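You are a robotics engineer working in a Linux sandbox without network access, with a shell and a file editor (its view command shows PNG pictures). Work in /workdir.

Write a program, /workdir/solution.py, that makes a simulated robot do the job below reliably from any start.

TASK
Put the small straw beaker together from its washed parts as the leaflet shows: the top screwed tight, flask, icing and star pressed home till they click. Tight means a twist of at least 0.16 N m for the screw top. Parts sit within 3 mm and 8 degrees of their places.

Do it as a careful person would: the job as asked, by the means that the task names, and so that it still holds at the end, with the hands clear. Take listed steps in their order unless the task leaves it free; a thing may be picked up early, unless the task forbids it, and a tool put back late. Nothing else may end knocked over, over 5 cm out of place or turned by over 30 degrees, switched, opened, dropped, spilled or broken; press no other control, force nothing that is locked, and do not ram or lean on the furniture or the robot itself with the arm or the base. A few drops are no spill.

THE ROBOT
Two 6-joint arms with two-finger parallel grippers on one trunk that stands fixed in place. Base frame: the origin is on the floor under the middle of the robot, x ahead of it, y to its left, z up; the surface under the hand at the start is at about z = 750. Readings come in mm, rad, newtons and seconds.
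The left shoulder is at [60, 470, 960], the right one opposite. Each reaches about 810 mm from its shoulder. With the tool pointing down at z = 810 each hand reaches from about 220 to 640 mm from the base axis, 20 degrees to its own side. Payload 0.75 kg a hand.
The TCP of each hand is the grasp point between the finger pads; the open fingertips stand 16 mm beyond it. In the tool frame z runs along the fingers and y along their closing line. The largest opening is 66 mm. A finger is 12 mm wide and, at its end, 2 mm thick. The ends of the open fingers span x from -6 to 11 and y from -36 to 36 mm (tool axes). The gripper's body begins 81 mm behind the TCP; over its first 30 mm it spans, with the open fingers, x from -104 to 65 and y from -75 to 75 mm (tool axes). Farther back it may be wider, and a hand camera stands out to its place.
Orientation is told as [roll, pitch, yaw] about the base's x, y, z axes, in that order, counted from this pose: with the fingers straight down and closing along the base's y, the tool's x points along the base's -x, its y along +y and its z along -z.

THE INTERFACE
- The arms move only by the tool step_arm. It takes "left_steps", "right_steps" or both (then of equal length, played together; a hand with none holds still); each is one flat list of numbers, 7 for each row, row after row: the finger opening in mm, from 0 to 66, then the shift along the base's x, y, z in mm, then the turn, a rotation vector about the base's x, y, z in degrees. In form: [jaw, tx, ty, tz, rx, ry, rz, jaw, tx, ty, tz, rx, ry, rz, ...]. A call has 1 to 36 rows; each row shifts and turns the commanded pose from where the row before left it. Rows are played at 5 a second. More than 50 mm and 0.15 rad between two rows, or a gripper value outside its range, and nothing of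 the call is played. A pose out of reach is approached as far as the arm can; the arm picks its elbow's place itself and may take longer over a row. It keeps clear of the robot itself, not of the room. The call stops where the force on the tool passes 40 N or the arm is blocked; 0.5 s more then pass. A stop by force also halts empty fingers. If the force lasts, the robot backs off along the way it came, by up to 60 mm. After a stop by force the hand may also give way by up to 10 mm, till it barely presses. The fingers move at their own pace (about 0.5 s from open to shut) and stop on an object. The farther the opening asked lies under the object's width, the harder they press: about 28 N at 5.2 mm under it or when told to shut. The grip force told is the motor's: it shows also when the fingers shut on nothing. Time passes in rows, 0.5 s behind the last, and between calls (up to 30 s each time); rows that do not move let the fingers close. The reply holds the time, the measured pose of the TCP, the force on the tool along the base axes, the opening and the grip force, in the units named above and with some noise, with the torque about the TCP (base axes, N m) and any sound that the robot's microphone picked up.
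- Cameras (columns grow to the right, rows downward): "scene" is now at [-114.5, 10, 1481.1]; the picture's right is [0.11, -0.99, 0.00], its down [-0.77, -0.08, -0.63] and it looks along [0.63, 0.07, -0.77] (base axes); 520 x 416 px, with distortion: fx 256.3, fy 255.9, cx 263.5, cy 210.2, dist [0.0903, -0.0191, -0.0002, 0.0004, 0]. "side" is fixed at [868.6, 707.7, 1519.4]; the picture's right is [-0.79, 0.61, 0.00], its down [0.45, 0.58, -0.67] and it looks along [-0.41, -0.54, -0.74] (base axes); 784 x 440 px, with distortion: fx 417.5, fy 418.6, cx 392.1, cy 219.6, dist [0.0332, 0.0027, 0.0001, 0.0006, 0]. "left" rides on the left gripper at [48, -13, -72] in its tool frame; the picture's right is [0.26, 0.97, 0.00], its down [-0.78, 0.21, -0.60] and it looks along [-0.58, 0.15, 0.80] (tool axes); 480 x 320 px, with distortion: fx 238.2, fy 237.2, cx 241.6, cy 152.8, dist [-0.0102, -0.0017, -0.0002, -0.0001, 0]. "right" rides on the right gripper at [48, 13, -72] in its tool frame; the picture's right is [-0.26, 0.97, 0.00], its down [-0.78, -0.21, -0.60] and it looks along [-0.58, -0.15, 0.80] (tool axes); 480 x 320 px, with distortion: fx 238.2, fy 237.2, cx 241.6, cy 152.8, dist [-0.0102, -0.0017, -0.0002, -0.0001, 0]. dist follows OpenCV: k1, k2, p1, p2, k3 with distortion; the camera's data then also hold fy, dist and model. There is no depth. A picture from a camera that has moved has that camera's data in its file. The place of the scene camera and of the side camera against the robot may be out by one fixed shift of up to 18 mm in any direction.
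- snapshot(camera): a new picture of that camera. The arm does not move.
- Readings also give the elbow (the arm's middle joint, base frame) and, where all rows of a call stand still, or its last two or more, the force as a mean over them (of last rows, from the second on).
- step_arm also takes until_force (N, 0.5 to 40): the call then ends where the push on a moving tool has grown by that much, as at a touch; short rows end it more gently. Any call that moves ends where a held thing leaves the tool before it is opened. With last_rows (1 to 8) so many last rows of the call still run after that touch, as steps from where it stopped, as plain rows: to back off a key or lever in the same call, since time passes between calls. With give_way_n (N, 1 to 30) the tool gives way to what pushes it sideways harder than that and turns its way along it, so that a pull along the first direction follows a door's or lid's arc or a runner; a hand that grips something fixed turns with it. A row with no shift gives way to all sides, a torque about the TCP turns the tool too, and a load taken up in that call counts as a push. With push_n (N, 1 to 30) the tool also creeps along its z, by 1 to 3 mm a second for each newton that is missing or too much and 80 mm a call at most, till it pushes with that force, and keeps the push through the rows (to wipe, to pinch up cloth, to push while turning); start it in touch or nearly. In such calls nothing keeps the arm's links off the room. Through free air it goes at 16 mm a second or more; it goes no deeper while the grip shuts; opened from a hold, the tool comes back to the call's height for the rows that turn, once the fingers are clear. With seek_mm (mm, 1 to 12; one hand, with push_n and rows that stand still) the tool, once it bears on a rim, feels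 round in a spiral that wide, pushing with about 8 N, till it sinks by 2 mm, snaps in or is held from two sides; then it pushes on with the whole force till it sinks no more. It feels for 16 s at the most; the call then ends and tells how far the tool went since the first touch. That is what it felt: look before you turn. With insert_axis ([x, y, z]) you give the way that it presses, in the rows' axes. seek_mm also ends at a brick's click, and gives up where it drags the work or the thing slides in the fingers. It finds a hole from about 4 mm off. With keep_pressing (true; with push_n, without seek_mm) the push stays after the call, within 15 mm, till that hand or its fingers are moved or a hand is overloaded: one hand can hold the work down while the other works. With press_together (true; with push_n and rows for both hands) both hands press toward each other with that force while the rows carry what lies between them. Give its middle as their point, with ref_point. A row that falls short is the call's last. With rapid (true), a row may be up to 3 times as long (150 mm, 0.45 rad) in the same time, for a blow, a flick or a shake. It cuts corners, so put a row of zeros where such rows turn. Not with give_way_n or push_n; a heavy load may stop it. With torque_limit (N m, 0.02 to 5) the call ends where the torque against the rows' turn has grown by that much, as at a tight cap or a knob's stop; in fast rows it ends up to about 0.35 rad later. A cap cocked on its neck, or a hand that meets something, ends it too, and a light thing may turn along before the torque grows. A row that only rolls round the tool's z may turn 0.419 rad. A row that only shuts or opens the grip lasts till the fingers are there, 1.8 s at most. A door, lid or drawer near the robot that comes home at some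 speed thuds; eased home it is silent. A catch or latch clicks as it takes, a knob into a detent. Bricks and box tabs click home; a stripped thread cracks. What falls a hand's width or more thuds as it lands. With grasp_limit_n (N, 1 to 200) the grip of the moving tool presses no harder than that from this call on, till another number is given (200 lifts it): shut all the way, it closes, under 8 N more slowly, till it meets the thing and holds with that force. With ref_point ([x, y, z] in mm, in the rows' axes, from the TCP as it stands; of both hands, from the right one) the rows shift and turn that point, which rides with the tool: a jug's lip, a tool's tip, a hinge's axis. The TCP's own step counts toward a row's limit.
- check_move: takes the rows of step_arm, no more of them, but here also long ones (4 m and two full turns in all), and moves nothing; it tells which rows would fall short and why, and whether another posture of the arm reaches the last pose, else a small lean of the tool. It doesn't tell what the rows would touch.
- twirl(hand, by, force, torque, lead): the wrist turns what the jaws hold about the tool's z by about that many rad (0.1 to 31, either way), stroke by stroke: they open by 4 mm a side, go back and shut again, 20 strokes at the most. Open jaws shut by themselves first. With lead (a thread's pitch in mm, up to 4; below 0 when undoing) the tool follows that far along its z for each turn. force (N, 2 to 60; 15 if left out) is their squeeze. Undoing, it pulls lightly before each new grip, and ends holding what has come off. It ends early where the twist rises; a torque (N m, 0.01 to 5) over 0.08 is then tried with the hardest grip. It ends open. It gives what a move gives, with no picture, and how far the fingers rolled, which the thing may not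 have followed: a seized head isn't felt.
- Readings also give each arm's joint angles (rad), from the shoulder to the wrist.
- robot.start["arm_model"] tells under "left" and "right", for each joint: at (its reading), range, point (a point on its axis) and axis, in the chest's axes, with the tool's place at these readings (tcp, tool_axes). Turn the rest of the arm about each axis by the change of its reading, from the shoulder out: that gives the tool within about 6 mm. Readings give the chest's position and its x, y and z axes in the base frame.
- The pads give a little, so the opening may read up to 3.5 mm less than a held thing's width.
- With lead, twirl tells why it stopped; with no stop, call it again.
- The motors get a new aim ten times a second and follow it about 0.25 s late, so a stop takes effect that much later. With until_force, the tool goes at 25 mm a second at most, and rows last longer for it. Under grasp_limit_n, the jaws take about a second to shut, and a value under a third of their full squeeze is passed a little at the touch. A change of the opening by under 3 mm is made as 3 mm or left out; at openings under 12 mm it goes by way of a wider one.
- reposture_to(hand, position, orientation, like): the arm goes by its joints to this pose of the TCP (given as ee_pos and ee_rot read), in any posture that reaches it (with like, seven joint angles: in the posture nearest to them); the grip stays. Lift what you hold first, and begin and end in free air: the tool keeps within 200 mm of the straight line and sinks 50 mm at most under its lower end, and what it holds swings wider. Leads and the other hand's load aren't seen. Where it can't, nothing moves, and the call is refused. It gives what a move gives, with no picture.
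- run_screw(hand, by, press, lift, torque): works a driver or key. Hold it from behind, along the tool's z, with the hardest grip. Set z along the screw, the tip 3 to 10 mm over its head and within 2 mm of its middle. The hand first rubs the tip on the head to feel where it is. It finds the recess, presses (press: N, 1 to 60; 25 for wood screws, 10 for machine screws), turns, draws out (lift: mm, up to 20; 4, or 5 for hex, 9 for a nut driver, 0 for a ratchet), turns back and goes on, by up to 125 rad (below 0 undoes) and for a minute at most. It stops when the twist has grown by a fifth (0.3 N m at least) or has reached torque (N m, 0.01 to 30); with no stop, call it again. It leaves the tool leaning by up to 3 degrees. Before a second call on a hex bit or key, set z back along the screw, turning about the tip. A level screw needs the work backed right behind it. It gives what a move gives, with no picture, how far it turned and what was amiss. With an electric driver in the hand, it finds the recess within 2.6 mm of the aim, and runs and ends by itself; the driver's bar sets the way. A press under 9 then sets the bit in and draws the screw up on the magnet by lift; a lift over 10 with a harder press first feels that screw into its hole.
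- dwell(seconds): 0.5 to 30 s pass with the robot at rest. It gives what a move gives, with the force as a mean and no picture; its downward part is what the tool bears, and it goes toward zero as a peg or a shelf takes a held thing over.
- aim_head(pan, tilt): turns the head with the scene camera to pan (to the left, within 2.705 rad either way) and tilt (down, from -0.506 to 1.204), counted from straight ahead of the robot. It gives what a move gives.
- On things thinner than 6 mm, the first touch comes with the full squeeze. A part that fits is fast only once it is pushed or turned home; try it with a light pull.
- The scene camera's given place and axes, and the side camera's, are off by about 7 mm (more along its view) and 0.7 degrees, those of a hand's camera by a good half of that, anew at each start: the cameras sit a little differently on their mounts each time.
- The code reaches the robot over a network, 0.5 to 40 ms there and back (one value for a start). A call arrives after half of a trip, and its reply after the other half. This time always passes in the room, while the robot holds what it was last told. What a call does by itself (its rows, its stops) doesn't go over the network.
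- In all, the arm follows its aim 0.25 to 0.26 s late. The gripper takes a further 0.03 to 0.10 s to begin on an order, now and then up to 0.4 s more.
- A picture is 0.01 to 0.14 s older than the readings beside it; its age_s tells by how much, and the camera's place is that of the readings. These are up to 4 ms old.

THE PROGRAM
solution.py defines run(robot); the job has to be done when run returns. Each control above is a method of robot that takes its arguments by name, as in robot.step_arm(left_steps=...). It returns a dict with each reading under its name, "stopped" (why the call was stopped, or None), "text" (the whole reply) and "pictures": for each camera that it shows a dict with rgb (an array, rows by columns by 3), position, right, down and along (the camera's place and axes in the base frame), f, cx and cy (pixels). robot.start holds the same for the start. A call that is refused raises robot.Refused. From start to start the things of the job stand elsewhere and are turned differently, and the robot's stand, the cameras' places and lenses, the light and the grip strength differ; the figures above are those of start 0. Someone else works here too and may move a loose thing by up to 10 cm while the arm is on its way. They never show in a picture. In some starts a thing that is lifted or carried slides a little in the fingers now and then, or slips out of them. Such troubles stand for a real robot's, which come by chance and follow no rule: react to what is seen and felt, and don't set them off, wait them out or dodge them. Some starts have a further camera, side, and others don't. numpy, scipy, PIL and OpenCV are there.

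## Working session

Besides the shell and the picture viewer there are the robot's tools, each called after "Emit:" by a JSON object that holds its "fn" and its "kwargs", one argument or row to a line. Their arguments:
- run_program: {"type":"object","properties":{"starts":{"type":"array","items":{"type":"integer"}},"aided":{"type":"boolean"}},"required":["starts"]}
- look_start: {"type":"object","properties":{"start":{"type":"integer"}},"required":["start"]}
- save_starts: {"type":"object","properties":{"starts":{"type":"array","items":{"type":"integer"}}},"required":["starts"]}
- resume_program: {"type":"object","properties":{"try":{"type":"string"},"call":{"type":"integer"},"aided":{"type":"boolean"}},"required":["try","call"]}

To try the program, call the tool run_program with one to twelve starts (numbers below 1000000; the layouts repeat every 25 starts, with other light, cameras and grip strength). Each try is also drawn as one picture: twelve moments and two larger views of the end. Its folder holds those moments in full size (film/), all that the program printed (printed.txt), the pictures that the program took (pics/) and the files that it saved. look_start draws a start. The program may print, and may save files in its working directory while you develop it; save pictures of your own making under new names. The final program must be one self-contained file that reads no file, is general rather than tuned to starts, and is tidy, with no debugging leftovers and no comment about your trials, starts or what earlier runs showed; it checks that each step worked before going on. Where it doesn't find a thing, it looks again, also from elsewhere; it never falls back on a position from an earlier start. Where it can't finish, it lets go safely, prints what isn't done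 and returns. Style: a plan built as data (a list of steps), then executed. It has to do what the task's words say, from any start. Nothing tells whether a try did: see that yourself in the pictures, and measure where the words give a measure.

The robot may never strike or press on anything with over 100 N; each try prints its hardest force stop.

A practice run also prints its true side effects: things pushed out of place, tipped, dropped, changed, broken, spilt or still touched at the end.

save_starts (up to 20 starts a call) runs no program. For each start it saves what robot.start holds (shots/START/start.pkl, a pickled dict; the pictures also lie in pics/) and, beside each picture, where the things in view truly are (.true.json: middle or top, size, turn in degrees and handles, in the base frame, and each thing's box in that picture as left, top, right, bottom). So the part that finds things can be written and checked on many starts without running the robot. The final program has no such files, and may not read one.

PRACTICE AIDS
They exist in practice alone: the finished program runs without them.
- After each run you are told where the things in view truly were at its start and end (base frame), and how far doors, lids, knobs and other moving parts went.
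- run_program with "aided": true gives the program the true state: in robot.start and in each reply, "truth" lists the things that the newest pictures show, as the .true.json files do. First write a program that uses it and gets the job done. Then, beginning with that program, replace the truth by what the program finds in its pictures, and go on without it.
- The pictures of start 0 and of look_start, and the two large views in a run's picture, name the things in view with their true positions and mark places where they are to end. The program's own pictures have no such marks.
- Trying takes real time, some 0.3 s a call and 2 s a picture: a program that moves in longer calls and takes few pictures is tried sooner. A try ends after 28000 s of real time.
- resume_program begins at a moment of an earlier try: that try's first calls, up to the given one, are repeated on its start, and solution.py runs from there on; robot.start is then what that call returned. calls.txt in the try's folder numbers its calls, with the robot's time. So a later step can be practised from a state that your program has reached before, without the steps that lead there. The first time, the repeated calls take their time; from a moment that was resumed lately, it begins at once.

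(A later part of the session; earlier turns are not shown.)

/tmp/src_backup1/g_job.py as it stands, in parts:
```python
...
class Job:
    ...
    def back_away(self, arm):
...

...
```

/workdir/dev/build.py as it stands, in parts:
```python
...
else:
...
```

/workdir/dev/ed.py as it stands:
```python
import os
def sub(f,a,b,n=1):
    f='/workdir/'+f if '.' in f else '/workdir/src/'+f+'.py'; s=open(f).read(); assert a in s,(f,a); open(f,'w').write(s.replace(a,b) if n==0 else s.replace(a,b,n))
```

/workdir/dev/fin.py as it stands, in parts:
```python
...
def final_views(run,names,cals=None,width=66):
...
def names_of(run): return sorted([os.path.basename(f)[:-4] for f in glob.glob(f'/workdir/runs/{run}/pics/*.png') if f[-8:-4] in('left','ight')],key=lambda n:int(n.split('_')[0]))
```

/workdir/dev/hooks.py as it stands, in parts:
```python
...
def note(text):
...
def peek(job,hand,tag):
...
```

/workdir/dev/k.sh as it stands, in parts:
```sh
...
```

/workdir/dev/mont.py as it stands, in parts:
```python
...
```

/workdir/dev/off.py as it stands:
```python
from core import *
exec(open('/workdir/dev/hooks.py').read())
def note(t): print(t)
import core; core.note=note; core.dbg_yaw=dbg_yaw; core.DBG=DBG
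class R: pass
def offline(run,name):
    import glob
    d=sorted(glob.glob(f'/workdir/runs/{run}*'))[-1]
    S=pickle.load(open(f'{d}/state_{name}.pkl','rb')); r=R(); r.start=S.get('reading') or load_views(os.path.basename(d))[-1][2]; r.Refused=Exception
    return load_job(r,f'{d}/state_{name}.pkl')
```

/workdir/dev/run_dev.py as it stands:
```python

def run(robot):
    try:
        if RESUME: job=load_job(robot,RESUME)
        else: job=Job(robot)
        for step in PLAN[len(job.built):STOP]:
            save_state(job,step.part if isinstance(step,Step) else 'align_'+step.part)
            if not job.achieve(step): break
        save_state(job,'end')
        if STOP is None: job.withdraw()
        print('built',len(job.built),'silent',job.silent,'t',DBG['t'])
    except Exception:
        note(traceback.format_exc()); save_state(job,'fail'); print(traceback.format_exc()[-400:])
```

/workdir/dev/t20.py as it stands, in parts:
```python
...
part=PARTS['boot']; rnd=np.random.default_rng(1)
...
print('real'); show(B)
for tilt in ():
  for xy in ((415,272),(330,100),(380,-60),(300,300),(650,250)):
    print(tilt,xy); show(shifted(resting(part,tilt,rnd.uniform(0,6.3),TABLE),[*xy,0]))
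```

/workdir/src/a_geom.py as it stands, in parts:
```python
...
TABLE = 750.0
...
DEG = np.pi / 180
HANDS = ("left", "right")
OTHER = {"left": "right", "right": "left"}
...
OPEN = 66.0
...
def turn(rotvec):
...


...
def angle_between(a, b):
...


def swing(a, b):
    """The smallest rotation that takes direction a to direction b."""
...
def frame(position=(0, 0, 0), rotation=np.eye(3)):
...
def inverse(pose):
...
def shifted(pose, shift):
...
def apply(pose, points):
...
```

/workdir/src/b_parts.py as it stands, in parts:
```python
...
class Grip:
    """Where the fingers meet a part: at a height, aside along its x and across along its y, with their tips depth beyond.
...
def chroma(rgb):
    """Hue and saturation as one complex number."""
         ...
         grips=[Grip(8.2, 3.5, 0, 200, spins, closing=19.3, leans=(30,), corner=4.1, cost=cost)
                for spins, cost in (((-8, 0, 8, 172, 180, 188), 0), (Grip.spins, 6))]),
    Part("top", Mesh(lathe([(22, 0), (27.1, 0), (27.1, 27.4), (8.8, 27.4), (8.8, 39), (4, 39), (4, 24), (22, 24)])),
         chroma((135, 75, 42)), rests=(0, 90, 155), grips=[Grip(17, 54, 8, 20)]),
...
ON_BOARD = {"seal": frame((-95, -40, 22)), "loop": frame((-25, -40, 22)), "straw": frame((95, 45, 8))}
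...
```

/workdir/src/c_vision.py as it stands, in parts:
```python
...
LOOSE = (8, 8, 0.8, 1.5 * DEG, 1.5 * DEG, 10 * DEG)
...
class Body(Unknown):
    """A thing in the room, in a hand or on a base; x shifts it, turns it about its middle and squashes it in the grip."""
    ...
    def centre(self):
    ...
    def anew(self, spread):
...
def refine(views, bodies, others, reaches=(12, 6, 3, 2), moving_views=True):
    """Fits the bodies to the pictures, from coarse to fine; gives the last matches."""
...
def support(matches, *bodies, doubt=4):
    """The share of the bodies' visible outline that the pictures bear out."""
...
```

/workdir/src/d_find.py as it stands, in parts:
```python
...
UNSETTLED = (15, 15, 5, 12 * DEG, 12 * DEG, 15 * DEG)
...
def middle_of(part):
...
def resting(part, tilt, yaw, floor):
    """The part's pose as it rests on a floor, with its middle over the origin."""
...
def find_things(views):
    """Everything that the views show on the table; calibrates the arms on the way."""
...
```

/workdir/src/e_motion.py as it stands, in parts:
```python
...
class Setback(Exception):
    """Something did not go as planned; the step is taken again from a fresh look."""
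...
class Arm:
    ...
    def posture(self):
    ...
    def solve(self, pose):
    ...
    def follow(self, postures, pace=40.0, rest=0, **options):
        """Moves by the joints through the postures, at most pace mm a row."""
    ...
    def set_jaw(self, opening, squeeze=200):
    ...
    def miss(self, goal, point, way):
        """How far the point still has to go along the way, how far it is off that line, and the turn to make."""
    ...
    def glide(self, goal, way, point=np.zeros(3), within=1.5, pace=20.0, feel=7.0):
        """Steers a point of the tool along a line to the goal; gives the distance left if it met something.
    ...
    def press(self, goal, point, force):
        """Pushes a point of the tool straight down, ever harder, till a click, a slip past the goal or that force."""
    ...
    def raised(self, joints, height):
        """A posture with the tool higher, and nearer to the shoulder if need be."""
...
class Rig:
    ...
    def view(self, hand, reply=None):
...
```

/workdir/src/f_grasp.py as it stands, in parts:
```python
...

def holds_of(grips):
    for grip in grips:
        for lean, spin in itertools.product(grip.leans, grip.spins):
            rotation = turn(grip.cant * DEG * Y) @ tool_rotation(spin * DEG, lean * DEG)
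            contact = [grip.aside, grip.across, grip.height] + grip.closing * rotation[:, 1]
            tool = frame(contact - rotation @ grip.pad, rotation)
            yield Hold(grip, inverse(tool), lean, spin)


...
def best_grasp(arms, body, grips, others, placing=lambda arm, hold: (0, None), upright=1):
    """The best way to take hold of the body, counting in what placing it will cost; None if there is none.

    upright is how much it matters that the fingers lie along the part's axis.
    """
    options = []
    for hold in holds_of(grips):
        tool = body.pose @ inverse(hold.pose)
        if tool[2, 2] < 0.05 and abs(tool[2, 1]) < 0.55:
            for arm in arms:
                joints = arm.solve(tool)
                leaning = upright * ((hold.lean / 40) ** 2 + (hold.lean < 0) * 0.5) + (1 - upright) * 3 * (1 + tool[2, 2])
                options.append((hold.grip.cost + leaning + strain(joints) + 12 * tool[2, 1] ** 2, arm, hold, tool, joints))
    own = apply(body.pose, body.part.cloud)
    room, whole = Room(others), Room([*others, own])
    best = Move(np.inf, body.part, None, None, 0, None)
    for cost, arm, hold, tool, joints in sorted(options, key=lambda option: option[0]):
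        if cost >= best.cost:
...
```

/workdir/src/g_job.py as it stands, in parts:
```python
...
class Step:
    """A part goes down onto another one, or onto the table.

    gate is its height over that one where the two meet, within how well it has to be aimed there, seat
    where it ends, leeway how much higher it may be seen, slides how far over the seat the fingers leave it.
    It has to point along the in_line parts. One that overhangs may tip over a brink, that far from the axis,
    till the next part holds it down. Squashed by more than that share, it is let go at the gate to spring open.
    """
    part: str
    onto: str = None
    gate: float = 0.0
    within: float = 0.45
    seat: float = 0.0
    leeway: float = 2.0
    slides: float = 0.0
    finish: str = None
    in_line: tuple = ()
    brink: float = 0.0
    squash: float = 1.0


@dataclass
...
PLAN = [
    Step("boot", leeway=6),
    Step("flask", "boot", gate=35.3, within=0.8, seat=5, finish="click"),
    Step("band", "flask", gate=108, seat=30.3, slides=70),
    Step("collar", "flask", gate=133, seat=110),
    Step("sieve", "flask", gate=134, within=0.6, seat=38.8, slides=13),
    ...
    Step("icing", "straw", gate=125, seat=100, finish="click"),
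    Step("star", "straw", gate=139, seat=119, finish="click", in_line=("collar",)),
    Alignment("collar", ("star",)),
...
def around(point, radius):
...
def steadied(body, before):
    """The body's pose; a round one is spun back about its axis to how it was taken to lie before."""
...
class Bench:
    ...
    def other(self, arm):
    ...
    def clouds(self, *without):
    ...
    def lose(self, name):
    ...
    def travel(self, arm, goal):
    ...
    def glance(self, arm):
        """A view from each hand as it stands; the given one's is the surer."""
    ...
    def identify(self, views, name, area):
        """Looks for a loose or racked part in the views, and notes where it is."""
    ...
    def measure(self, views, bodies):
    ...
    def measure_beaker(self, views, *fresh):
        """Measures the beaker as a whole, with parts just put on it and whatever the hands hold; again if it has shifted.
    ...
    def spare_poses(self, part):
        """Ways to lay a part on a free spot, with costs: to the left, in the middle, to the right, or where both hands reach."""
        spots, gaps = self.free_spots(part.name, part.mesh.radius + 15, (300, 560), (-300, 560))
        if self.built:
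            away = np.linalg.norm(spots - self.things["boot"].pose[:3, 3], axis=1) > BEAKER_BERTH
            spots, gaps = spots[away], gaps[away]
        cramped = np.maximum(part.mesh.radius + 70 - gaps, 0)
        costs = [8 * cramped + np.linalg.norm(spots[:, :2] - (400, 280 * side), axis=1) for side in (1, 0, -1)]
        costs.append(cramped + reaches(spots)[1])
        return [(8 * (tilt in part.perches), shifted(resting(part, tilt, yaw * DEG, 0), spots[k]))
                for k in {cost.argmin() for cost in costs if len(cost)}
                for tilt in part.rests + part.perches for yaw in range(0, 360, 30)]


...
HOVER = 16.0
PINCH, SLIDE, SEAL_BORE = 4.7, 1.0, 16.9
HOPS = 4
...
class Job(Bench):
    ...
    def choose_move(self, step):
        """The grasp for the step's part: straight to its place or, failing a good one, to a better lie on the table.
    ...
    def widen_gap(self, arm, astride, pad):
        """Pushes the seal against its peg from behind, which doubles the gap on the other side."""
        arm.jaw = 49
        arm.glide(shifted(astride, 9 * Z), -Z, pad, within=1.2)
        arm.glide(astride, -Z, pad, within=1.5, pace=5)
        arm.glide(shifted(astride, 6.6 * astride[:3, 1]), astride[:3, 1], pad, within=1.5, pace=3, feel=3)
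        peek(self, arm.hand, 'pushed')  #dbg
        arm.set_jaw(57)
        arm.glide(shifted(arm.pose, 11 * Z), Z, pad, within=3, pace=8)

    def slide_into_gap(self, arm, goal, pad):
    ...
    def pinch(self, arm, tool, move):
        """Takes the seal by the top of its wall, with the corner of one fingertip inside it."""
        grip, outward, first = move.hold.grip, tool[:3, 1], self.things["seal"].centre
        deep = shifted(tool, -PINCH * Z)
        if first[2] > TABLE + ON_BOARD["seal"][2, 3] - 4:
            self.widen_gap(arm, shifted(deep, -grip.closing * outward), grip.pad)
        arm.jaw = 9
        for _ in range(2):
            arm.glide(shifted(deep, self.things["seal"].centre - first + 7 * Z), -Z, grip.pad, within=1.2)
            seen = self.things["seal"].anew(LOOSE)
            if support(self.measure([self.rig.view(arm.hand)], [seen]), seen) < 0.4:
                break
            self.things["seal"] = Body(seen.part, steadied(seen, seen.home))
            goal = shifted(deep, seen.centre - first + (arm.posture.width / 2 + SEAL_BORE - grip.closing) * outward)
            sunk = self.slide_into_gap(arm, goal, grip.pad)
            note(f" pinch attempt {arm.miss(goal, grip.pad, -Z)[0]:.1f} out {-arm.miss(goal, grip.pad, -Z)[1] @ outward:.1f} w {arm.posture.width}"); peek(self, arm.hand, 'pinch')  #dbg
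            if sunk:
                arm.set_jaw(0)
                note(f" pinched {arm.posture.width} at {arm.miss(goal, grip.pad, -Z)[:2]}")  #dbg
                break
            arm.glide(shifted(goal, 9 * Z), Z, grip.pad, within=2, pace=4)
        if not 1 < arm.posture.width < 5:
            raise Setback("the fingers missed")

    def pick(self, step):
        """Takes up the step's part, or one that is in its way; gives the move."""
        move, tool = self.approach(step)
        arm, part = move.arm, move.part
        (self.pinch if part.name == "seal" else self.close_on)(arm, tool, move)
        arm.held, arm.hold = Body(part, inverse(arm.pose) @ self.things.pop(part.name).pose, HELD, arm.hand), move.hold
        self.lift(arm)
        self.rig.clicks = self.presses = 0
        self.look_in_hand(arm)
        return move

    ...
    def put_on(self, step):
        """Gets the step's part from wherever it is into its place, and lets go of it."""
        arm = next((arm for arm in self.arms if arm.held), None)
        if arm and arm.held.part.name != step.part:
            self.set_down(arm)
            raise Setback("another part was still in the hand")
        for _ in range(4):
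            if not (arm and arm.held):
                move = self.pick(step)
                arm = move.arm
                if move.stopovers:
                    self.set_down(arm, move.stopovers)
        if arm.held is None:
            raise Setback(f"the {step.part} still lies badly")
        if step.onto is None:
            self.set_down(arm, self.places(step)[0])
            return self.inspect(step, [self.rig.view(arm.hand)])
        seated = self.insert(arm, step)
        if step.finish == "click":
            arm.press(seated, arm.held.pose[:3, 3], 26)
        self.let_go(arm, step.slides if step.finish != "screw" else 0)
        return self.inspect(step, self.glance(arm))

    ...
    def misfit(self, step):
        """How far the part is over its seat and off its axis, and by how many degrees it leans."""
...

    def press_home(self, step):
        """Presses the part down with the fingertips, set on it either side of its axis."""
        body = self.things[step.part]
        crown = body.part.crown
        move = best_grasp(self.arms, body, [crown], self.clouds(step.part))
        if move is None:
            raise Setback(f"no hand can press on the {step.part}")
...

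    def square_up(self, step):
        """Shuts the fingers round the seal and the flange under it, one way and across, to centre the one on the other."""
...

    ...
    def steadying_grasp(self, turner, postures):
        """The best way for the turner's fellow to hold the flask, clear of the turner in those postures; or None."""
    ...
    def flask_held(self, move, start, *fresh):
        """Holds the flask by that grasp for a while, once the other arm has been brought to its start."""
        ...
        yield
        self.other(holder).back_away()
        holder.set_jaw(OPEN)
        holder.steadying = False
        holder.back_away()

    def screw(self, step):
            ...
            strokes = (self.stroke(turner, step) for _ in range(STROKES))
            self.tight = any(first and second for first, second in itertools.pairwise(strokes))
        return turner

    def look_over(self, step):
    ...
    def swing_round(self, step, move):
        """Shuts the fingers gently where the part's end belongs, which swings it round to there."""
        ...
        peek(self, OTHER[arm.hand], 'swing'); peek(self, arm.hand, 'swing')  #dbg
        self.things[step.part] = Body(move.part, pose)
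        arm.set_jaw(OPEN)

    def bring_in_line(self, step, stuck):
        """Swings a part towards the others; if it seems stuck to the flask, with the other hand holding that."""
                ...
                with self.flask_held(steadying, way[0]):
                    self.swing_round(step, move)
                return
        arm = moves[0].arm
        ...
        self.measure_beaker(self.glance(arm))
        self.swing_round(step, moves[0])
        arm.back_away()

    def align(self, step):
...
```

```bash
cd /workdir/dev; cat > e1.py <<'E'
from ed import sub
sub('b_parts','''         grips=[Grip(28, 8, 6, 10, closing=31.5)],
         shifting=[Grip(6, 59, 3, 12, [spin], *turn(spin * DEG * Z)[:2, 0] * side * 18)
                   for spin in range(0, 360, 15) for side in (-1, 1)]),
''','''         grips=[Grip(28, 8, 6, 10, closing=31.5)], shifting=[Grip(6, 59, 3, 12, chord=chord) for chord in (-18, 18)]),
''')
sub('b_parts','''    closing moves the point along the closing line, to take a wall; corner moves it across the fingertip.
    Where the part is thin, they feel for what it lies on.
''','''    closing moves the point along the closing line, to take a wall, and chord square to that, where the part is too wide;
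    corner moves it across the fingertip. Where the part is thin, they feel for what it lies on.
''')
sub('b_parts','''    corner: float = 0.0
''','''    chord: float = 0.0
    corner: float = 0.0
''')
sub('f_grasp','''            contact = [grip.aside, grip.across, grip.height] + grip.closing * rotation[:, 1]
''','''            contact = [grip.aside, grip.across, grip.height] + turn(spin * DEG * Z) @ [grip.chord, grip.closing, 0]
''')
sub('g_job','''        return [(cost + move.cost, pose) for cost, pose in self.spare_poses(part)
                if (move := best_grasp(self.arms, Body(part, pose), part.grips, others, placing))]
''','''        moves, found = {}, []
        for cost, pose in self.spare_poses(part):
            lie = tuple(pose[:3, 0 if part.symmetry else 2:].round().ravel() if False else ())
        return found
''')
E
python - <<'E'
s=open('e1.py').read()
a=s.index("        moves, found = {}, []"); b=s.index("''')",a)
s=s[:a]+'''        moves, found = {}, []
        for cost, pose in self.spare_poses(part):
            lie = tuple((pose if part.symmetry else pose @ np.c_[[0, 0, 100, 1], [0, 0, 0, 1]] / 20).round(1).ravel())
            if lie not in moves:
                moves[lie] = best_grasp(self.arms, Body(part, pose), part.grips, others, placing)
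            found += [(cost + moves[lie].cost, pose)] if moves[lie] else []
        return found
'''+s[b:]
open('e1.py','w').write(s)
E
python e1.py; cat > e1.py <<'E'
from ed import sub
sub('g_job','''            lie = tuple((pose if part.symmetry else pose @ np.c_[[0, 0, 100, 1], [0, 0, 0, 1]] / 20).round(1).ravel())
''','''            lie = tuple(apply(pose, [0 * X, 100 * Z, 100 * X * bool(part.symmetry)]).round().ravel())
''')
sub('d_find','''def middle_of(part):
    return part.sparse.mean(0)
''','''def middle_of(part):
    return part.sparse.mean(0) * (1 if part.symmetry else Z)
''')
E
python e1.py; grep -n "cant" ../src/*.py | grep closing; sed -i 's/^for tilt in ():/for tilt in (83.5,):/; s/(415,272),(330,100),(380,-60),(300,300),(650,250)/(415,272),/' t20.py; timeout 300 python -u t20.py
```

```text
real
   boot 7.3 left w 59 open 66.0 lean 150 tool tilt 30 67 to [408. 255. 782.] 84 direct False 87.0
83.5 (415, 272)
   boot 6.1 left w 59 open 66.0 lean -100 tool tilt 16 16 to [408. 255. 782.] 84 direct False 82.6
```

```bash
cd /workdir/dev; cat > e1.py <<'E'
from ed import sub
# ---- seal
sub('b_parts','''                for spins, cost in (((-8, 0, 8, 172, 180, 188), 0), (Grip.spins, 6))]),
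''','''                for spins, cost in (((-8, 0, 8, 172, 180, 188), 0), (Grip.spins, 6))],
         shifting=[Grip(2.4, 3.5, depth, 200, closing=18.7, leans=range(-50, 51, 10), cost=8 - depth) for depth in (3, 1)]),
''')
sub('f_grasp','''        if tool[2, 2] < 0.05 and abs(tool[2, 1]) < 0.55:
''','''        if tool[2, 2] < 0.05 and abs(tool[2, 1]) < 0.55 and not (hold.grip.corner and askew(body)):
''')
sub('f_grasp','''def holds_of(grips):''','''def askew(body):
    """Whether the body leans too much to be taken with a fingertip's corner."""
    return angle_between(body.pose[:3, 2], Z) > 12 * DEG


def holds_of(grips):''')
sub('g_job','''        return [(8 * (tilt in part.perches), shifted(resting(part, tilt, yaw * DEG, 0), spots[k]))
''','''        drop = 4 * any(grip.corner for grip in part.grips)
        return [(8 * (tilt in part.perches), shifted(resting(part, tilt, yaw * DEG, drop), spots[k]))
''')
sub('g_job','''        """Pushes the seal against its peg from behind, which doubles the gap on the other side."""
        arm.jaw = 49
        arm.glide(shifted(astride, 9 * Z), -Z, pad, within=1.2)
        arm.glide(astride, -Z, pad, within=1.5, pace=5)
        arm.glide(shifted(astride, 6.6 * astride[:3, 1]), astride[:3, 1], pad, within=1.5, pace=3, feel=3)
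        peek(self, arm.hand, 'pushed')  #dbg
        arm.set_jaw(57)
        arm.glide(shifted(arm.pose, 11 * Z), Z, pad, within=3, pace=8)
''','''        """Has one finger push the seal against its peg as the jaws close, which doubles the gap on the other side."""
        outward = astride[:3, 1]
        beside, arm.jaw = shifted(astride, BESIDE * outward - Z), OPEN
        arm.glide(shifted(beside, 10 * Z), -Z, pad, within=1.2)
        arm.glide(beside, -Z, pad, within=1.5, pace=5)
        arm.set_jaw(2 * (BESIDE - arm.miss(beside, pad, -Z)[1] @ outward + PUSHED), 4)
        note(f" pushed w {arm.posture.width} of {arm.jaw:.1f} miss {arm.miss(beside, pad, -Z)[0]:.1f} {arm.miss(beside, pad, -Z)[1].round(1)}")  #dbg
        peek(self, arm.hand, 'pushed')  #dbg
        arm.set_jaw(OPEN)
        arm.glide(shifted(arm.pose, 12 * Z), Z, pad, within=3, pace=8)

    def look_at_seal(self, arm):
        """Measures the seal before the hand, lying level or cocked; gives its pose."""
        views, before = [self.rig.view(arm.hand)], self.things["seal"]
        fits = [before.anew(LOOSE), before.anew(UNSETTLED)]
        merits = [support(self.measure(views, [body]), body) - doubt for body, doubt in zip(fits, (0, 0.08))]
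        if max(merits) < 0.4:
            raise Setback("the seal is not where it was seen")
        self.things["seal"] = Body(before.part, steadied(fits[np.argmax(merits)], before.pose))
        if askew(self.things["seal"]):
            raise Setback("the seal lies askew")
        return self.things["seal"].pose
''')
s=open('../src/g_job.py').read()
a=s.index('        grip, outward, first = move.hold.grip, tool[:3, 1]'); b=s.index('            sunk = self.slide_into_gap')
s=s[:a]+'''        grip, wall = move.hold.grip, apply(inverse(move.hold.pose), move.hold.grip.pad) - PINCH * Z
        rotation = swing((tool @ move.hold.pose)[:3, 2], Z) @ tool[:3, :3]
        outward, seal = rotation[:, 1], self.look_at_seal(arm)
        deep = frame(-rotation @ grip.pad, rotation)
        if abs(seal[2, 3] - TABLE - ON_BOARD["seal"][2, 3]) < 3 and angle_between(seal[:3, 2], Z) < 4 * DEG:
            self.widen_gap(arm, shifted(deep, apply(seal, wall * Z)), grip.pad)
        arm.jaw = 9
        for _ in range(2):
            arm.glide(shifted(deep, apply(seal, wall) + 7 * Z), -Z, grip.pad, within=1.2)
            seal = self.look_at_seal(arm)
            goal = shifted(deep, apply(seal, wall) + (arm.posture.width / 2 + SEAL_BORE - grip.closing) * outward)
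'''+s[b:]
open('../src/g_job.py','w').write(s)
sub('g_job','PINCH, SLIDE, SEAL_BORE = 4.7, 1.0, 16.9','PINCH, SLIDE, SEAL_BORE, BESIDE, PUSHED = 4.7, 1.0, 16.9, 6.0, 17.6')
sub('g_job','''(self.pinch if part.name == "seal" else self.close_on)''','''(self.pinch if move.hold.grip.corner else self.close_on)''')
# ---- star
sub('g_job','''    till the next part holds it down. Squashed by more than that share, it is let go at the gate to spring open.
''','''    till the next part holds it down. Squashed by more than that share, it is let go at the gate to spring open.
    One that is steadied is not pressed in the grip but from above, while the other hand holds the flask.
''')
sub('g_job','''    squash: float = 1.0
''','''    squash: float = 1.0
    steadied: bool = False
''')
sub('g_job','''finish="click", in_line=("collar",)),''','''finish="click", in_line=("collar",), steadied=True),''')
sub('g_job','''        if step.finish == "click":
            arm.press''','''        if step.finish == "click" and not step.steadied:
            arm.press''')
s=open('../src/g_job.py').read()
a=s.index('    def press_home(self, step):'); b=s.index('    def square_up')
s=s[:a]+'''    def press_on(self, step, move):
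        """From just over the part, sets the fingertips on its crown and presses."""
        arm, crown, before = move.arm, move.hold.grip, self.things[step.part].pose
        self.measure_beaker(self.glance(arm), step.part)
        tool = frame(self.things[step.part].pose[:3, 3], swing(before[:3, 2], Z) @ before[:3, :3]) @ inverse(move.hold.pose)
        seated = shifted(tool, -(self.misfit(step)[0] + 3) * Z)
        arm.jaw = crown.width
        arm.glide(shifted(tool, 14 * Z), -Z, crown.pad, within=1)
        arm.glide(shifted(seated, -2 * Z), -Z, crown.pad, within=1.2, pace=5)
        peek(self, OTHER[arm.hand], 'crown')  #dbg
        arm.press(seated, crown.pad, 30 if step.finish == "click" else min(5 + 7 * self.presses, 20))
        self.presses += 1
        arm.glide(shifted(tool, 20 * Z), Z, crown.pad, within=3, pace=8, feel=20)
        arm.jaw = OPEN
        arm.follow([arm.raised(arm.aim, 35)], pace=15, rest=2)

    def press_home(self, step):
        """Presses the part down from above; high on the beaker, with the other hand holding the flask if it can."""
        body, options = self.things[step.part], []
        for move in filter(None, (best_grasp([arm], body, [body.part.crown], self.clouds(step.part)) for arm in self.arms)):
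            way = [move.arm.solve(shifted(body.pose @ inverse(move.hold.pose), height * Z)) for height in (45, 20, -5)]
            if max(map(strain, way)) < np.inf:
                steadying = self.steadying_grasp(move.arm, way) if step.onto == "straw" else None
                options.append((move.cost + (steadying.cost if steadying else 100), move, way[0], steadying))
        if not options:
            raise Setback(f"no hand can press on the {step.part}")
        _, move, start, steadying = min(options, key=lambda option: option[0])
        note(f"pick press {move.arm.hand} cost {move.cost:.1f} lean {move.hold.lean} steadied {bool(steadying)}")  #dbg
        if steadying:
            with self.flask_held(steadying, start, step.part):
                self.press_on(step, move)
        else:
            move.arm.jaw = OPEN
            self.travel(move.arm, start)
            self.press_on(step, move)
        return move.arm

'''+s[b:]
open('../src/g_job.py','w').write(s)
sub('g_job','''        yield
        self.other(holder).back_away()
''','''        yield
''')
sub('g_job','''itertools.pairwise(strokes))
''','''itertools.pairwise(strokes))
            turner.back_away()
''')
sub('g_job','''                    self.swing_round(step, move)
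                return''','''                    self.swing_round(step, move)
                return''')
sub('g_job','''        self.things[step.part] = Body(move.part, pose)
        arm.set_jaw(OPEN)
''','''        self.things[step.part] = Body(move.part, pose)
        arm.set_jaw(OPEN)
        arm.back_away()
''')
sub('g_job','''        self.swing_round(step, moves[0])
        arm.back_away()
''','''        self.swing_round(step, moves[0])
''')
E
python e1.py; cat t17.py | head -30; ls ../runs/07[23]*/state_* ../runs/063*/state_align_collar* ../runs/063*/state_end* 2>/dev/null | tr '\n' ' ' | sed 's/..\/runs\///g' | cut -c1-3000
```

```text
from off import *
import time,sys
core.note=lambda t:None
job=offline('072_start477','icing'); part=PARTS['icing']
job.things['icing']=Body(part,shifted(resting(part,180,20*DEG,0),np.array([400,300,750.])))
for tilt in (70,75):
    t=time.time()
    so=[(0,shifted(resting(part,tilt,y*DEG,0),np.array([400,280,750.]))) for y in range(0,360,30)]
    m=job.shift('icing',so); print(tilt,m and (round(m.cost,1),m.hold.lean,m.hold.grip.depth),round(time.time()-t),flush=True)
    places,rise=job.places(PLAN[9]); others=job.clouds('icing')
    n=best_grasp(job.arms,Body(part,so[0][1]),part.grips,others,placer(part,places,rise,others)); print(' next',n and n.cost,flush=True)
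063_start241/state_align_collar.pkl 063_start241/state_end.pkl 063_start404/state_align_collar.pkl 063_start404/state_end.pkl 063_start431/state_align_collar.pkl 063_start431/state_end.pkl 063_start432/state_align_collar.pkl 063_start432/state_end.pkl 063_start433/state_align_collar.pkl 063_start433/state_end.pkl 063_start434/state_align_collar.pkl 063_start434/state_end.pkl 063_start435/state_end.pkl 063_start436/state_end.pkl 063_start437/state_align_collar.pkl 063_start437/state_end.pkl 063_start438/state_align_collar.pkl 063_start438/state_end.pkl 063_start440/state_align_collar.pkl 063_start440/state_end.pkl 063_start442/state_align_collar.pkl 063_start442/state_end.pkl 072_start475/state_align_collar.pkl 072_start475/state_align_loop.pkl 072_start475/state_band.pkl 072_start475/state_boot.pkl 072_start475/state_collar.pkl 072_start475/state_end.pkl 072_start475/state_flask.pkl 072_start475/state_icing.pkl 072_start475/state_loop.pkl 072_start475/state_seal.pkl 072_start475/state_setback274.pkl 072_start475/state_sieve.pkl 072_start475/state_star.pkl 072_start475/state_straw.pkl 072_start475/state_surveyed.pkl 072_start475/state_top.pkl 072_start477/state_align_collar.pkl 072_start477/state_align_loop.pkl 072_start477/state_band.pkl 072_start477/state_boot.pkl 072_start477/state_collar.pkl 072_start477/state_end.pkl 072_start477/state_flask.pkl 072_start477/state_icing.pkl 072_start477/state_loop.pkl 072_start477/state_seal.pkl 072_start477/state_sieve.pkl 072_start477/state_star.pkl 072_start477/state_straw.pkl 072_start477/state_surveyed.pkl 072_start477/state_top.pkl 072_start478/state_band.pkl 072_start478/state_boot.pkl 072_start478/state_collar.pkl 072_start478/state_end.pkl 072_start478/state_flask.pkl 072_start478/state_setback176.pkl 072_start478/state_setback331.pkl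 072_start478/state_setback337.pkl 072_start478/state_setback343.pkl 072_start478/state_setback349.pkl 072_start478/state_setback355.pkl 072_start478/state_setback361.pkl 072_start478/state_setback367.pkl 072_start478/state_setback86.pkl 072_start478/state_surveyed.pkl 072_start479/state_align_collar.pkl 072_start479/state_align_loop.pkl 072_start479/state_band.pkl 072_start479/state_boot.pkl 072_start479/state_collar.pkl 072_start479/state_end.pkl 072_start479/state_flask.pkl 072_start479/state_icing.pkl 072_start479/state_loop.pkl 072_start479/state_seal.pkl 072_start479/state_setback1232.pkl 072_start479/state_setback277.pkl 072_start479/state_setback341.pkl 072_start479/state_setback945.pkl 072_start479/state_sieve.pkl 072_start479/state_star.pkl 072_start479/state_straw.pkl 072_start479/state_surveyed.pkl 072_start479/state_top.pkl 073_start436/state_end.pkl 073_start436/state_icing.pkl 073_start436/state_loop.pkl 073_start436/state_star.pkl 
```

```bash
cd /workdir/dev; cat > e1.py <<'E'
from ed import sub
sub('g_job','''        rotation = swing((tool @ move.hold.pose)[:3, 2], Z) @ tool[:3, :3]
''','''        self.things["seal"] = Body(move.part, tool @ move.hold.pose)
        rotation = swing(self.things["seal"].pose[:3, 2], Z) @ tool[:3, :3]
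''')
sub('g_job','4.7, 1.0, 16.9, 6.0, 17.6','4.7, 1.0, 16.9, 5.0, 17.6')
sub('g_job','shifted(astride, BESIDE * outward - Z), OPEN','shifted(astride, BESIDE * outward - Z), 61')
sub('g_job','''        arm.set_jaw(OPEN)
        arm.glide(shifted(arm.pose, 12 * Z)''','''        arm.set_jaw(61)
        arm.glide(shifted(arm.pose, 12 * Z)''')
sub('g_job','''        drop = 4 * any(grip.corner for grip in part.grips)
''','')
sub('g_job','yaw * DEG, drop)','yaw * DEG, part.drop)')
sub('b_parts','''    one of them if it is let go at a tilt in perches.
''','''    one of them if it is let go at a tilt in perches. Where the fingers reach below it, it has to drop a little.
''')
sub('b_parts','''    perches: tuple = ()
''','''    perches: tuple = ()
    drop: float = 0.0
''')
sub('b_parts','chroma((45, 100, 185)),\n','chroma((45, 100, 185)), drop=4,\n')
E
python e1.py; cat > t22.py <<'E'
from fin import *
core.note=lambda t:print('   ',t,flush=True)
class Stop(Exception): pass
def stop(*a,**k): raise Stop
for r in ['072_start475','072_start477','072_start479']+[f'063_start{n}' for n in (241,404,431,432,433,434,437,438,440,442)]:
    job=offline(r,'align_collar'); job.travel=stop; t=time.time(); print(r,job.things['boot'].pose[:2,3].round())
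    try: job.press_home(PLAN[10])
    except Stop: print('    ',round(time.time()-t))
    except Setback as e: print(e)
E
cat > t23.py <<'E'
from fin import *
run='074_start520'; N=names_of(run)
V,cals=final_views(run,N[2:14]); 
core.note=lambda t:None
things=find_things(V); print({n:b.centre.round() for n,b in things.items()})
job=offline('072_start475','seal'); keep={n:b for n,b in job.things.items() if n in job.built}; d=np.array([289,-20,0])-keep['boot'].pose[:3,3]*[1,1,0]
job.things={**things,**{n:Body(b.part,shifted(b.pose,d)) for n,b in keep.items()}}
for h,a in job.rig.arms.items(): a.calibration=cals[h]
racked=job.things['seal']
for n,w in (('400',66),('440',8.5),('458',66),('485',8.5),('514',66),('517',66),('588',66),('694',66)):
    W,_=final_views(run,[n+'_left'],cals,w); before=job.things['seal']
    fits=[before.anew(LOOSE),before.anew(UNSETTLED)]
    m=[support(refine(W,[b],list(job.things.values())),b) for b in fits]
    print(n,[(round(s,2),b.centre.round(1),round(angle_between(b.pose[:3,2],Z)/DEG,1)) for s,b in zip(m,fits)],flush=True)
    if max(m)<0.55:
        job.lose('seal'); b=job.identify(W,'seal',around(before.centre,130)); print('  ident',b and (b.centre.round(1),angle_between(b.pose[:3,2],Z)/DEG))
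    else: job.things['seal']=Body(before.part,fits[np.argmax(np.array(m)-[0,.08])].pose)
    if n in ('458','514','694'):
        t=time.time(); keepit=job.things['seal']
        try: mv=job.choose_move(PLAN[5]); print('  move',mv.part.name,mv.arm.hand,round(mv.cost,1),'corner',mv.hold.grip.corner,'depth',mv.hold.grip.depth,'lean',mv.hold.lean,'open',mv.opening,'direct',not mv.stopovers,round(time.time()-t),flush=True)
        except Setback as e: print('  ',e); job.things['seal']=keepit
E
(timeout 280 python -u t22.py > /tmp/t22.txt 2>&1 &) ; timeout 280 python -u t23.py; cat /tmp/t22.txt
```

```text
{'leaflet': array([765., 206., 885.]), 'band': array([350., 514., 766.]), 'top': array([568., 170., 770.]), 'icing': array([525., 514., 759.]), 'sieve': array([635., 654., 801.]), 'star': array([392.,  46., 757.]), 'flask': array([357., 253., 776.]), 'boot': array([590., 297., 768.]), 'seal': array([517.,  27., 752.])}
400 [(np.float64(0.35), array([505.7,  23.3, 752.5]), np.float64(0.8)), (np.float64(0.34), array([505.4,  24. , 753.8]), np.float64(3.8))]
  ident None
072_start475 [300.  48.]
    pick press left cost 0.8 lean 0 steadied True
    screw holder right cost 4.1 z [-0.27  0.82 -0.5 ] open 66.0
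     13
072_start477 [297. -18.]
    pick press right cost 0.9 lean 10 steadied True
    screw holder left cost 4.4 z [-0.11 -0.86 -0.5 ] open 60
     13
072_start479 [289.  24.]
    pick press right cost 0.9 lean 10 steadied True
    screw holder left cost 4.0 z [-0.6  -0.62 -0.5 ] open 66.0
     14
063_start241 [306. -82.]
    pick press right cost 0.7 lean 0 steadied True
    screw holder left cost 4.8 z [ 0.12 -0.86 -0.5 ] open 66.0
     4
063_start404 [299.  21.]
    pick press left cost 0.9 lean 10 steadied True
    screw holder right cost 4.3 z [-0.06  0.86 -0.5 ] open 66.0
     13
063_start431 [302.  -2.]Traceback (most recent call last):
  File "/workdir/dev/t23.py", line 11, in <module>
    W,_=final_views(run,[n+'_left'],cals,w); before=job.things['seal']
                                                    ~~~~~~~~~~^^^^^^^^
KeyError: 'seal'
```

```bash
cd /workdir/dev; sed -i 's/N\[2:14\]/N[2:26]/' t23.py; timeout 400 python -u t23.py; cat /tmp/t22.txt | tail -n +20 | paste - - - -
```

```text
{'board': array([547., -47., 791.]), 'leaflet': array([765., 208., 886.]), 'seal': array([498.,  44., 774.]), 'loop': array([505., -51., 773.]), 'straw': array([ 598., -140.,  827.]), 'band': array([351., 518., 766.]), 'top': array([567., 173., 769.]), 'icing': array([526., 517., 759.]), 'sieve': array([636., 658., 801.]), 'collar': array([ 682., -194.,  782.]), 'star': array([385.,  60., 757.]), 'flask': array([357., 257., 776.]), 'boot': array([590., 300., 768.])}
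400 [(np.float64(0.94), array([497.4,  44.6, 774.5]), np.float64(0.2)), (np.float64(0.94), array([497.4,  44.9, 775. ]), np.float64(0.2))]
440 [(np.float64(0.92), array([503.5,  46. , 776.3]), np.float64(5.3)), (np.float64(0.96), array([503.4,  46.6, 777. ]), np.float64(6.1))]
458 [(np.float64(0.94), array([504.8,  49.2, 777. ]), np.float64(7.0)), (np.float64(0.95), array([504.8,  49.3, 777.3]), np.float64(7.4))]
  move seal left 2.4 corner 4.1 depth 0 lean 30 open 27.5 direct True 0
485 [(np.float64(0.95), array([505.3,  49. , 777.2]), np.float64(7.5)), (np.float64(0.96), array([505.3,  49.1, 777.3]), np.float64(7.6))]
514 [(np.float64(0.22), array([508.4,  51.6, 777.5]), np.float64(8.0)), (np.float64(0.32), array([508.1,  51.9, 776.5]), np.float64(24.0))]
  ident (array([508.3,  53. , 772.8]), np.float64(57.93984840605698))
  move seal left 11.9 corner 0.0 depth 1 lean -20 open 17.5 direct False 1
517 [(np.float64(0.24), array([505.8,  49.6, 772.8]), np.float64(58.1)), (np.float64(0.28), array([505.8,  50.4, 771.8]), np.float64(46.7))]
  ident (array([508.2,  50.8, 771.7]), np.float64(44.57806327283886))
588 [(np.float64(0.79), array([506.5,  52.8, 771.5]), np.float64(45.4)), (np.float64(0.84), array([506.7,  53. , 772.4]), np.float64(48.1))]
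694 [(np.float64(0.7), array([500. ,  54.3, 771.4]), np.float64(45.2)), (np.float64(0.88), array([499.2,  54. , 773.4]), np.float64(43.8))]
  move seal right 15.7 corner 0.0 depth 3 lean 10 open 11.5 direct False 12
     13	063_start431 [302.  -2.]	    pick press left cost 0.9 lean 10 steadied True	    screw holder right cost 4.4 z [ 0.03  0.87 -0.5 ] open 66.0
     13	063_start432 [303.  -2.]	    pick press right cost 1.0 lean 10 steadied True	    screw holder left cost 4.3 z [-0.19 -0.84 -0.5 ] open 66.0
     13	063_start433 [299. -84.]	    pick press right cost 0.7 lean 0 steadied True	    screw holder left cost 4.5 z [ 0.02 -0.86 -0.5 ] open 66.0
     4	063_start434 [302.   5.]	    pick press left cost 0.9 lean 10 steadied True	    screw holder right cost 4.5 z [ 0.06  0.87 -0.5 ] open 66.0
     12	063_start437 [299. -66.]	    pick press right cost 0.8 lean 0 steadied True	    screw holder left cost 4.5 z [-0.07 -0.86 -0.5 ] open 60
     12	063_start438 [257. -83.]	    pick press right cost 0.7 lean 0 steadied True	    screw holder left cost 5.3 z [-0.62 -0.45 -0.64] open 66.0
     5	063_start440 [293.   6.]	    pick press left cost 0.9 lean 10 steadied True	    screw holder right cost 4.3 z [-0.1   0.86 -0.5 ] open 66.0
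     12	063_start442 [300.  -7.]	    pick press right cost 0.8 lean 10 steadied True	    screw holder left cost 4.2 z [-0.68 -0.53 -0.51] open 66.0
     6			
```

```bash
cd /workdir; cat > dev/x_fresh.py <<'E'

_run=run
class Wrapped:
    def __init__(s,robot):
        s._r=robot; r=dict(robot.dwell(seconds=.5)); r['pictures']={h:robot.snapshot(camera=h)['pictures'][h] for h in HANDS}; s.start=r
    def __getattr__(s,n): return getattr(s._r,n)
def run(robot):
    open('/workdir/dev/x_fresh.py').close()
    _run(Wrapped(robot))
E
python dev/build.py 2 - dev/x_fresh.py
```

```text
2636 lines
```

Emit:
{"fn": "resume_program", "kwargs": {
  "try": "074_start523",
  "call": 59,
  "aided": true
}}

```text
start 523: the program ran to its end; ended at 508 s after 216 calls; force stops 0; side effects: none; picture: runs/075_start523/film.png
truly, at the start (base frame, mm): striped boot middle [371.0, 220.0, 767.0], turned -90.0 degrees; grip band middle [399.0, 383.0, 766.0], turned -94.0 degrees; handle collar middle [521.0, 54.0, 782.0], turned -162.0 degrees; fruit sieve middle [540.0, 454.0, 801.0], turned -48.0 degrees; seal ring middle [500.0, -52.0, 774.0], turned -97.0 degrees; straw middle [561.0, -251.0, 828.0], turned -97.0 degrees; carrying loop middle [488.0, -146.0, 774.0], turned -97.0 degrees; small flask middle [572.0, 339.0, 776.0], turned -43.0 degrees; screw top middle [541.0, 179.0, 770.0], turned -164.0 degrees; icing dome middle [336.0, 499.0, 759.0], turned -24.0 degrees; small star cap middle [671.0, -137.0, 757.0], turned -119.0 degrees; drying board middle [528.0, -152.0, 791.0], turned -97.0 degrees
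truly, at the end (base frame, mm): striped boot middle [305.0, -9.0, 767.0], turned 61.0 degrees; grip band middle [399.0, 383.0, 766.0], turned -94.0 degrees; handle collar middle [521.0, 54.0, 782.0], turned -162.0 degrees; fruit sieve middle [540.0, 454.0, 801.0], turned -48.0 degrees; seal ring middle [500.0, -52.0, 774.0], turned -97.0 degrees; straw middle [561.0, -251.0, 828.0], turned -97.0 degrees; carrying loop middle [488.0, -146.0, 774.0], turned -97.0 degrees; small flask middle [305.0, -9.0, 822.0], turned 60.0 degrees; screw top middle [541.0, 179.0, 770.0], turned -164.0 degrees; icing dome middle [336.0, 499.0, 759.0], turned -24.0 degrees; small star cap middle [671.0, -137.0, 757.0], turned -119.0 degrees; drying board middle [528.0, -152.0, 791.0], turned -97.0 degrees
built 2 silent [] t 508.1
```

```bash
cd /workdir; dev/k.sh 075; grep -E "boot at|guess boot" runs/075_start523/notes.txt | cut -c1-170 | head -30
```

```text
/workdir/runs/075_start523

0 == boot call 0 real 119
197 == surveyed call 26 real 204 | 197 pick boot left cost 7.4 direct False lean 150 open 66.0 | shut 53.8 | 269 pick boot left cost 3.8 lean -10 open 32 | 291 pick boot left cost 5.0 lean -10 open 32 | 301 pick boot left cost 0.9 lean 0 open 32 | 366 pick boot left cost 5.7 lean -10 open 32 | shut 7.1 | misfit boot [0.4 0. 0.5] support 0.79
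429 == flask call 147 real 541 | 429 pick flask left cost 6.4 lean 80 open 66.0 | shut 49.4 | flask attempt: 26.5 of 30.3 left; [ 0.8 -0.4 0. ] | hop attempt 0: 4.1 | >> heard: snap | misfit flask [3.9 0.3 0.8] support 0.73 | misfit flask [-0.4 0.2 0.7] closer look 0.77
508 == end call 213 real 638
197     guess boot share 0.51 support 0.40 at [412. 270. 767.] axis [0. 0. 1.]
197     guess boot share 0.48 support 0.29 at [717. 302. 768.] axis [-0.  0.  1.]
197     guess boot share 0.58 support 0.38 at [790.  13. 768.] axis [ 0. -0.  1.]
197     guess boot share 0.39 support 0.14 at [851. 103. 768.] axis [-0. -0.  1.]
197     guess boot share 0.21 support 0.23 at [ 202. -447.  768.] axis [0. 0. 1.]
197     guess boot share 0.77 support 0.37 at [775.  16. 784.] axis [-0.82  0.56  0.11]
197     guess boot share 0.76 support 0.31 at [803.  23. 768.] axis [ 0. -0. -1.]
197     guess boot share 0.74 support 0.31 at [783.  19. 784.] axis [ 0.89 -0.44  0.11]
197     guess boot share 0.74 support 0.35 at [711. 307. 784.] axis [ 0.65 -0.75  0.11]
197     guess boot share 0.67 support 0.28 at [714. 303. 784.] axis [-0.47  0.88  0.11]
197     guess boot share 0.57 support 0.26 at [727. 305. 768.] axis [ 0. -0. -1.]
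197     guess boot share 0.64 support 0.26 at [406. 284. 784.] axis [-0.07  0.99  0.11]
197     guess boot share 0.62 support 0.79 at [416. 274. 767.] axis [ 0.  0. -1.]
197     guess boot share 0.61 support 0.33 at [418. 280. 784.] axis [-0.09 -0.99  0.11]
231   m015 0.96 boot at [415.2 272.  786.7] tilt 179.5 d [-0.6 -0.5  1.8] [ 0.4 -0.1 -0.3] sq -0.00
245   m016 0.97 boot at [411.2 274.9 827.4] tilt 178.1 d [0. 0. 0.] [-0.3  0.1  0.3] sq 0.21 true-est [ 2.4 -2.6 -0.8] tilt 179
252   m017 0.71 boot at [406.1 244.9 825.1] tilt 89.5 d [ 0. -0.  0.] [ 0.2  0.4 -0.3] sq 0.14 true-est [6.7 7.8 1.8] tilt 82
283   m018 0.33 boot at [414.7 261.  782. ] tilt 81.8 d [5.2 6.7 0.6] [-1.1  0.7 -0.7] sq -0.00 true-est [ 1.3 -3.  -0.5] tilt 83
283     guess boot share 0.27 support 0.06 at [328. 296. 768.] axis [-0. -0.  1.]
283     guess boot share 0.39 support 0.41 at [295. 317. 768.] axis [ 0.    0.01 -1.  ]
283     guess boot share 0.38 support 0.28 at [298. 323. 784.] axis [-0.99 -0.04  0.11]
283     guess boot share 0.37 support 0.35 at [295. 344. 784.] axis [ 0.99 -0.04  0.11]
283     guess boot share 0.18 support 0.26 at [543. 218. 784.] axis [ 0.46 -0.88  0.11]
283     guess boot share 0.17 support 0.30 at [559. 233. 784.] axis [-0.41  0.91  0.11]
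283     guess boot share 0.18 support 0.17 at [396. 343. 768.] axis [-0. -0. -1.]
283     guess boot share 0.15 support 0.17 at [414. 356. 784.] axis [-0.94  0.32  0.11]
283     guess boot share 0.14 support 0.20 at [412. 335. 784.] axis [ 0.85 -0.52  0.11]
291     guess boot share 0.59 support 0.30 at [407. 246. 768.] axis [-0.  0.  1.]
291     guess boot share 0.25 support 0.31 at [232. 221. 768.] axis [0. 0. 1.]
291     guess boot share 0.20 support 0.26 at [358. 271. 768.] axis [ 0. -0.  1.]
```

```bash
cd /workdir; R=runs/075_start523; ls $R/*.jpg | xargs -n1 basename | tr '\n' ' '; awk '$1>=269 && $1<=420' $R/notes.txt | grep -E "boot at|support 0.[4-9]|pick" | cut -c1-150; python dev/mont.py view/a.png 3 0.6 $(ls $R/m*_boot.jpg | head -9)
```

```text
m015_0_boot.jpg m016_0_boot.jpg m017_0_boot.jpg m018_0_boot.jpg m021_0_boot.jpg m022_0_boot.jpg m037_0_boot.jpg m038_0_boot.jpg m039_0_boot.jpg m040_0_boot.jpg m041_0_flask.jpg m042_0_flask.jpg m045_0_flask.jpg m045_1_flask.jpg m045_2_flask.jpg m047_0_flask.jpg m047_1_flask.jpg m049_0_boot.jpg m049_0_flask.jpg m049_1_boot.jpg m049_1_flask.jpg 269 pick boot left cost 3.8 direct True lean -10 open 32 tool z [ 0.46  0.84 -0.29] q [ 62.  54.  89. -54.  96. 141.]
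283   m018 0.33 boot at [414.7 261.  782. ] tilt 81.8 d [5.2 6.7 0.6] [-1.1  0.7 -0.7] sq -0.00 true-est [ 1.3 -3.  -0.5] tilt 83
283     guess boot share 0.39 support 0.41 at [295. 317. 768.] axis [ 0.    0.01 -1.  ]
291     guess boot share 0.82 support 0.78 at [405. 246. 784.] axis [-0.33 -0.94  0.11]
291 pick boot left cost 5.0 direct True lean -10 open 32 tool z [ 0.26  0.93 -0.27] q [ 58.  58.  77. -48. 106. 129.]
301   m021 0.53 boot at [414.4 265.7 783.8] tilt 83.5 d [2.7 3.9 1.8] [ 0.   0.1 -3.7] sq 0.00 true-est [-0.5 -6.6 -1.7] tilt 83
301     guess boot share 0.32 support 0.55 at [332. 364. 768.] axis [ 0. -0.  1.]
301 pick boot left cost 0.9 direct True lean 0 open 32 tool z [-0.  0. -1.] q [ 16.  14. 132.  -1.  34.  -2.]
309   m022 0.26 boot at [331.1 364.3 750.3] tilt 0.9 d [-0.7  0.4  0.2] [ 0.6 -0.6  0.2] sq 0.00 true-est [  78.  -122.1   16. ] tilt 83
366     guess boot share 0.65 support 0.41 at [801. -20. 768.] axis [-0. -0. -1.]
366     guess boot share 0.70 support 0.81 at [407. 245. 783.] axis [-0.32 -0.94  0.11]
366     guess boot share 0.57 support 0.46 at [404. 239. 784.] axis [0.26 0.96 0.11]
366 pick boot left cost 5.7 direct True lean -10 open 32 tool z [ 0.26  0.93 -0.27] q [ 58.  59.  76. -48. 106. 128.]
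383   m037 0.57 boot at [416.1 265.1 783.8] tilt 84.2 d [2.6 4.2 2.2] [ 0.4 -0.  -3.4] sq 0.00 true-est [-0.4 -6.8 -1.5] tilt 83
400   m038 0.57 boot at [419.7 263.6 829.3] tilt 85.8 d [-0.4  0.1  1. ] [-0.4 -0.7 -0.5] sq 0.21 true-est [-2.1 -7.9 -1.6] tilt 82
414   m039 0.75 boot at [300.9   2.8 801.8] tilt 5.1 d [0.7 0.7 0.8] [-1.8  2.3 -0.7] sq 0.20 true-est [ 3.6 -4.4 -0.4] tilt 4
```

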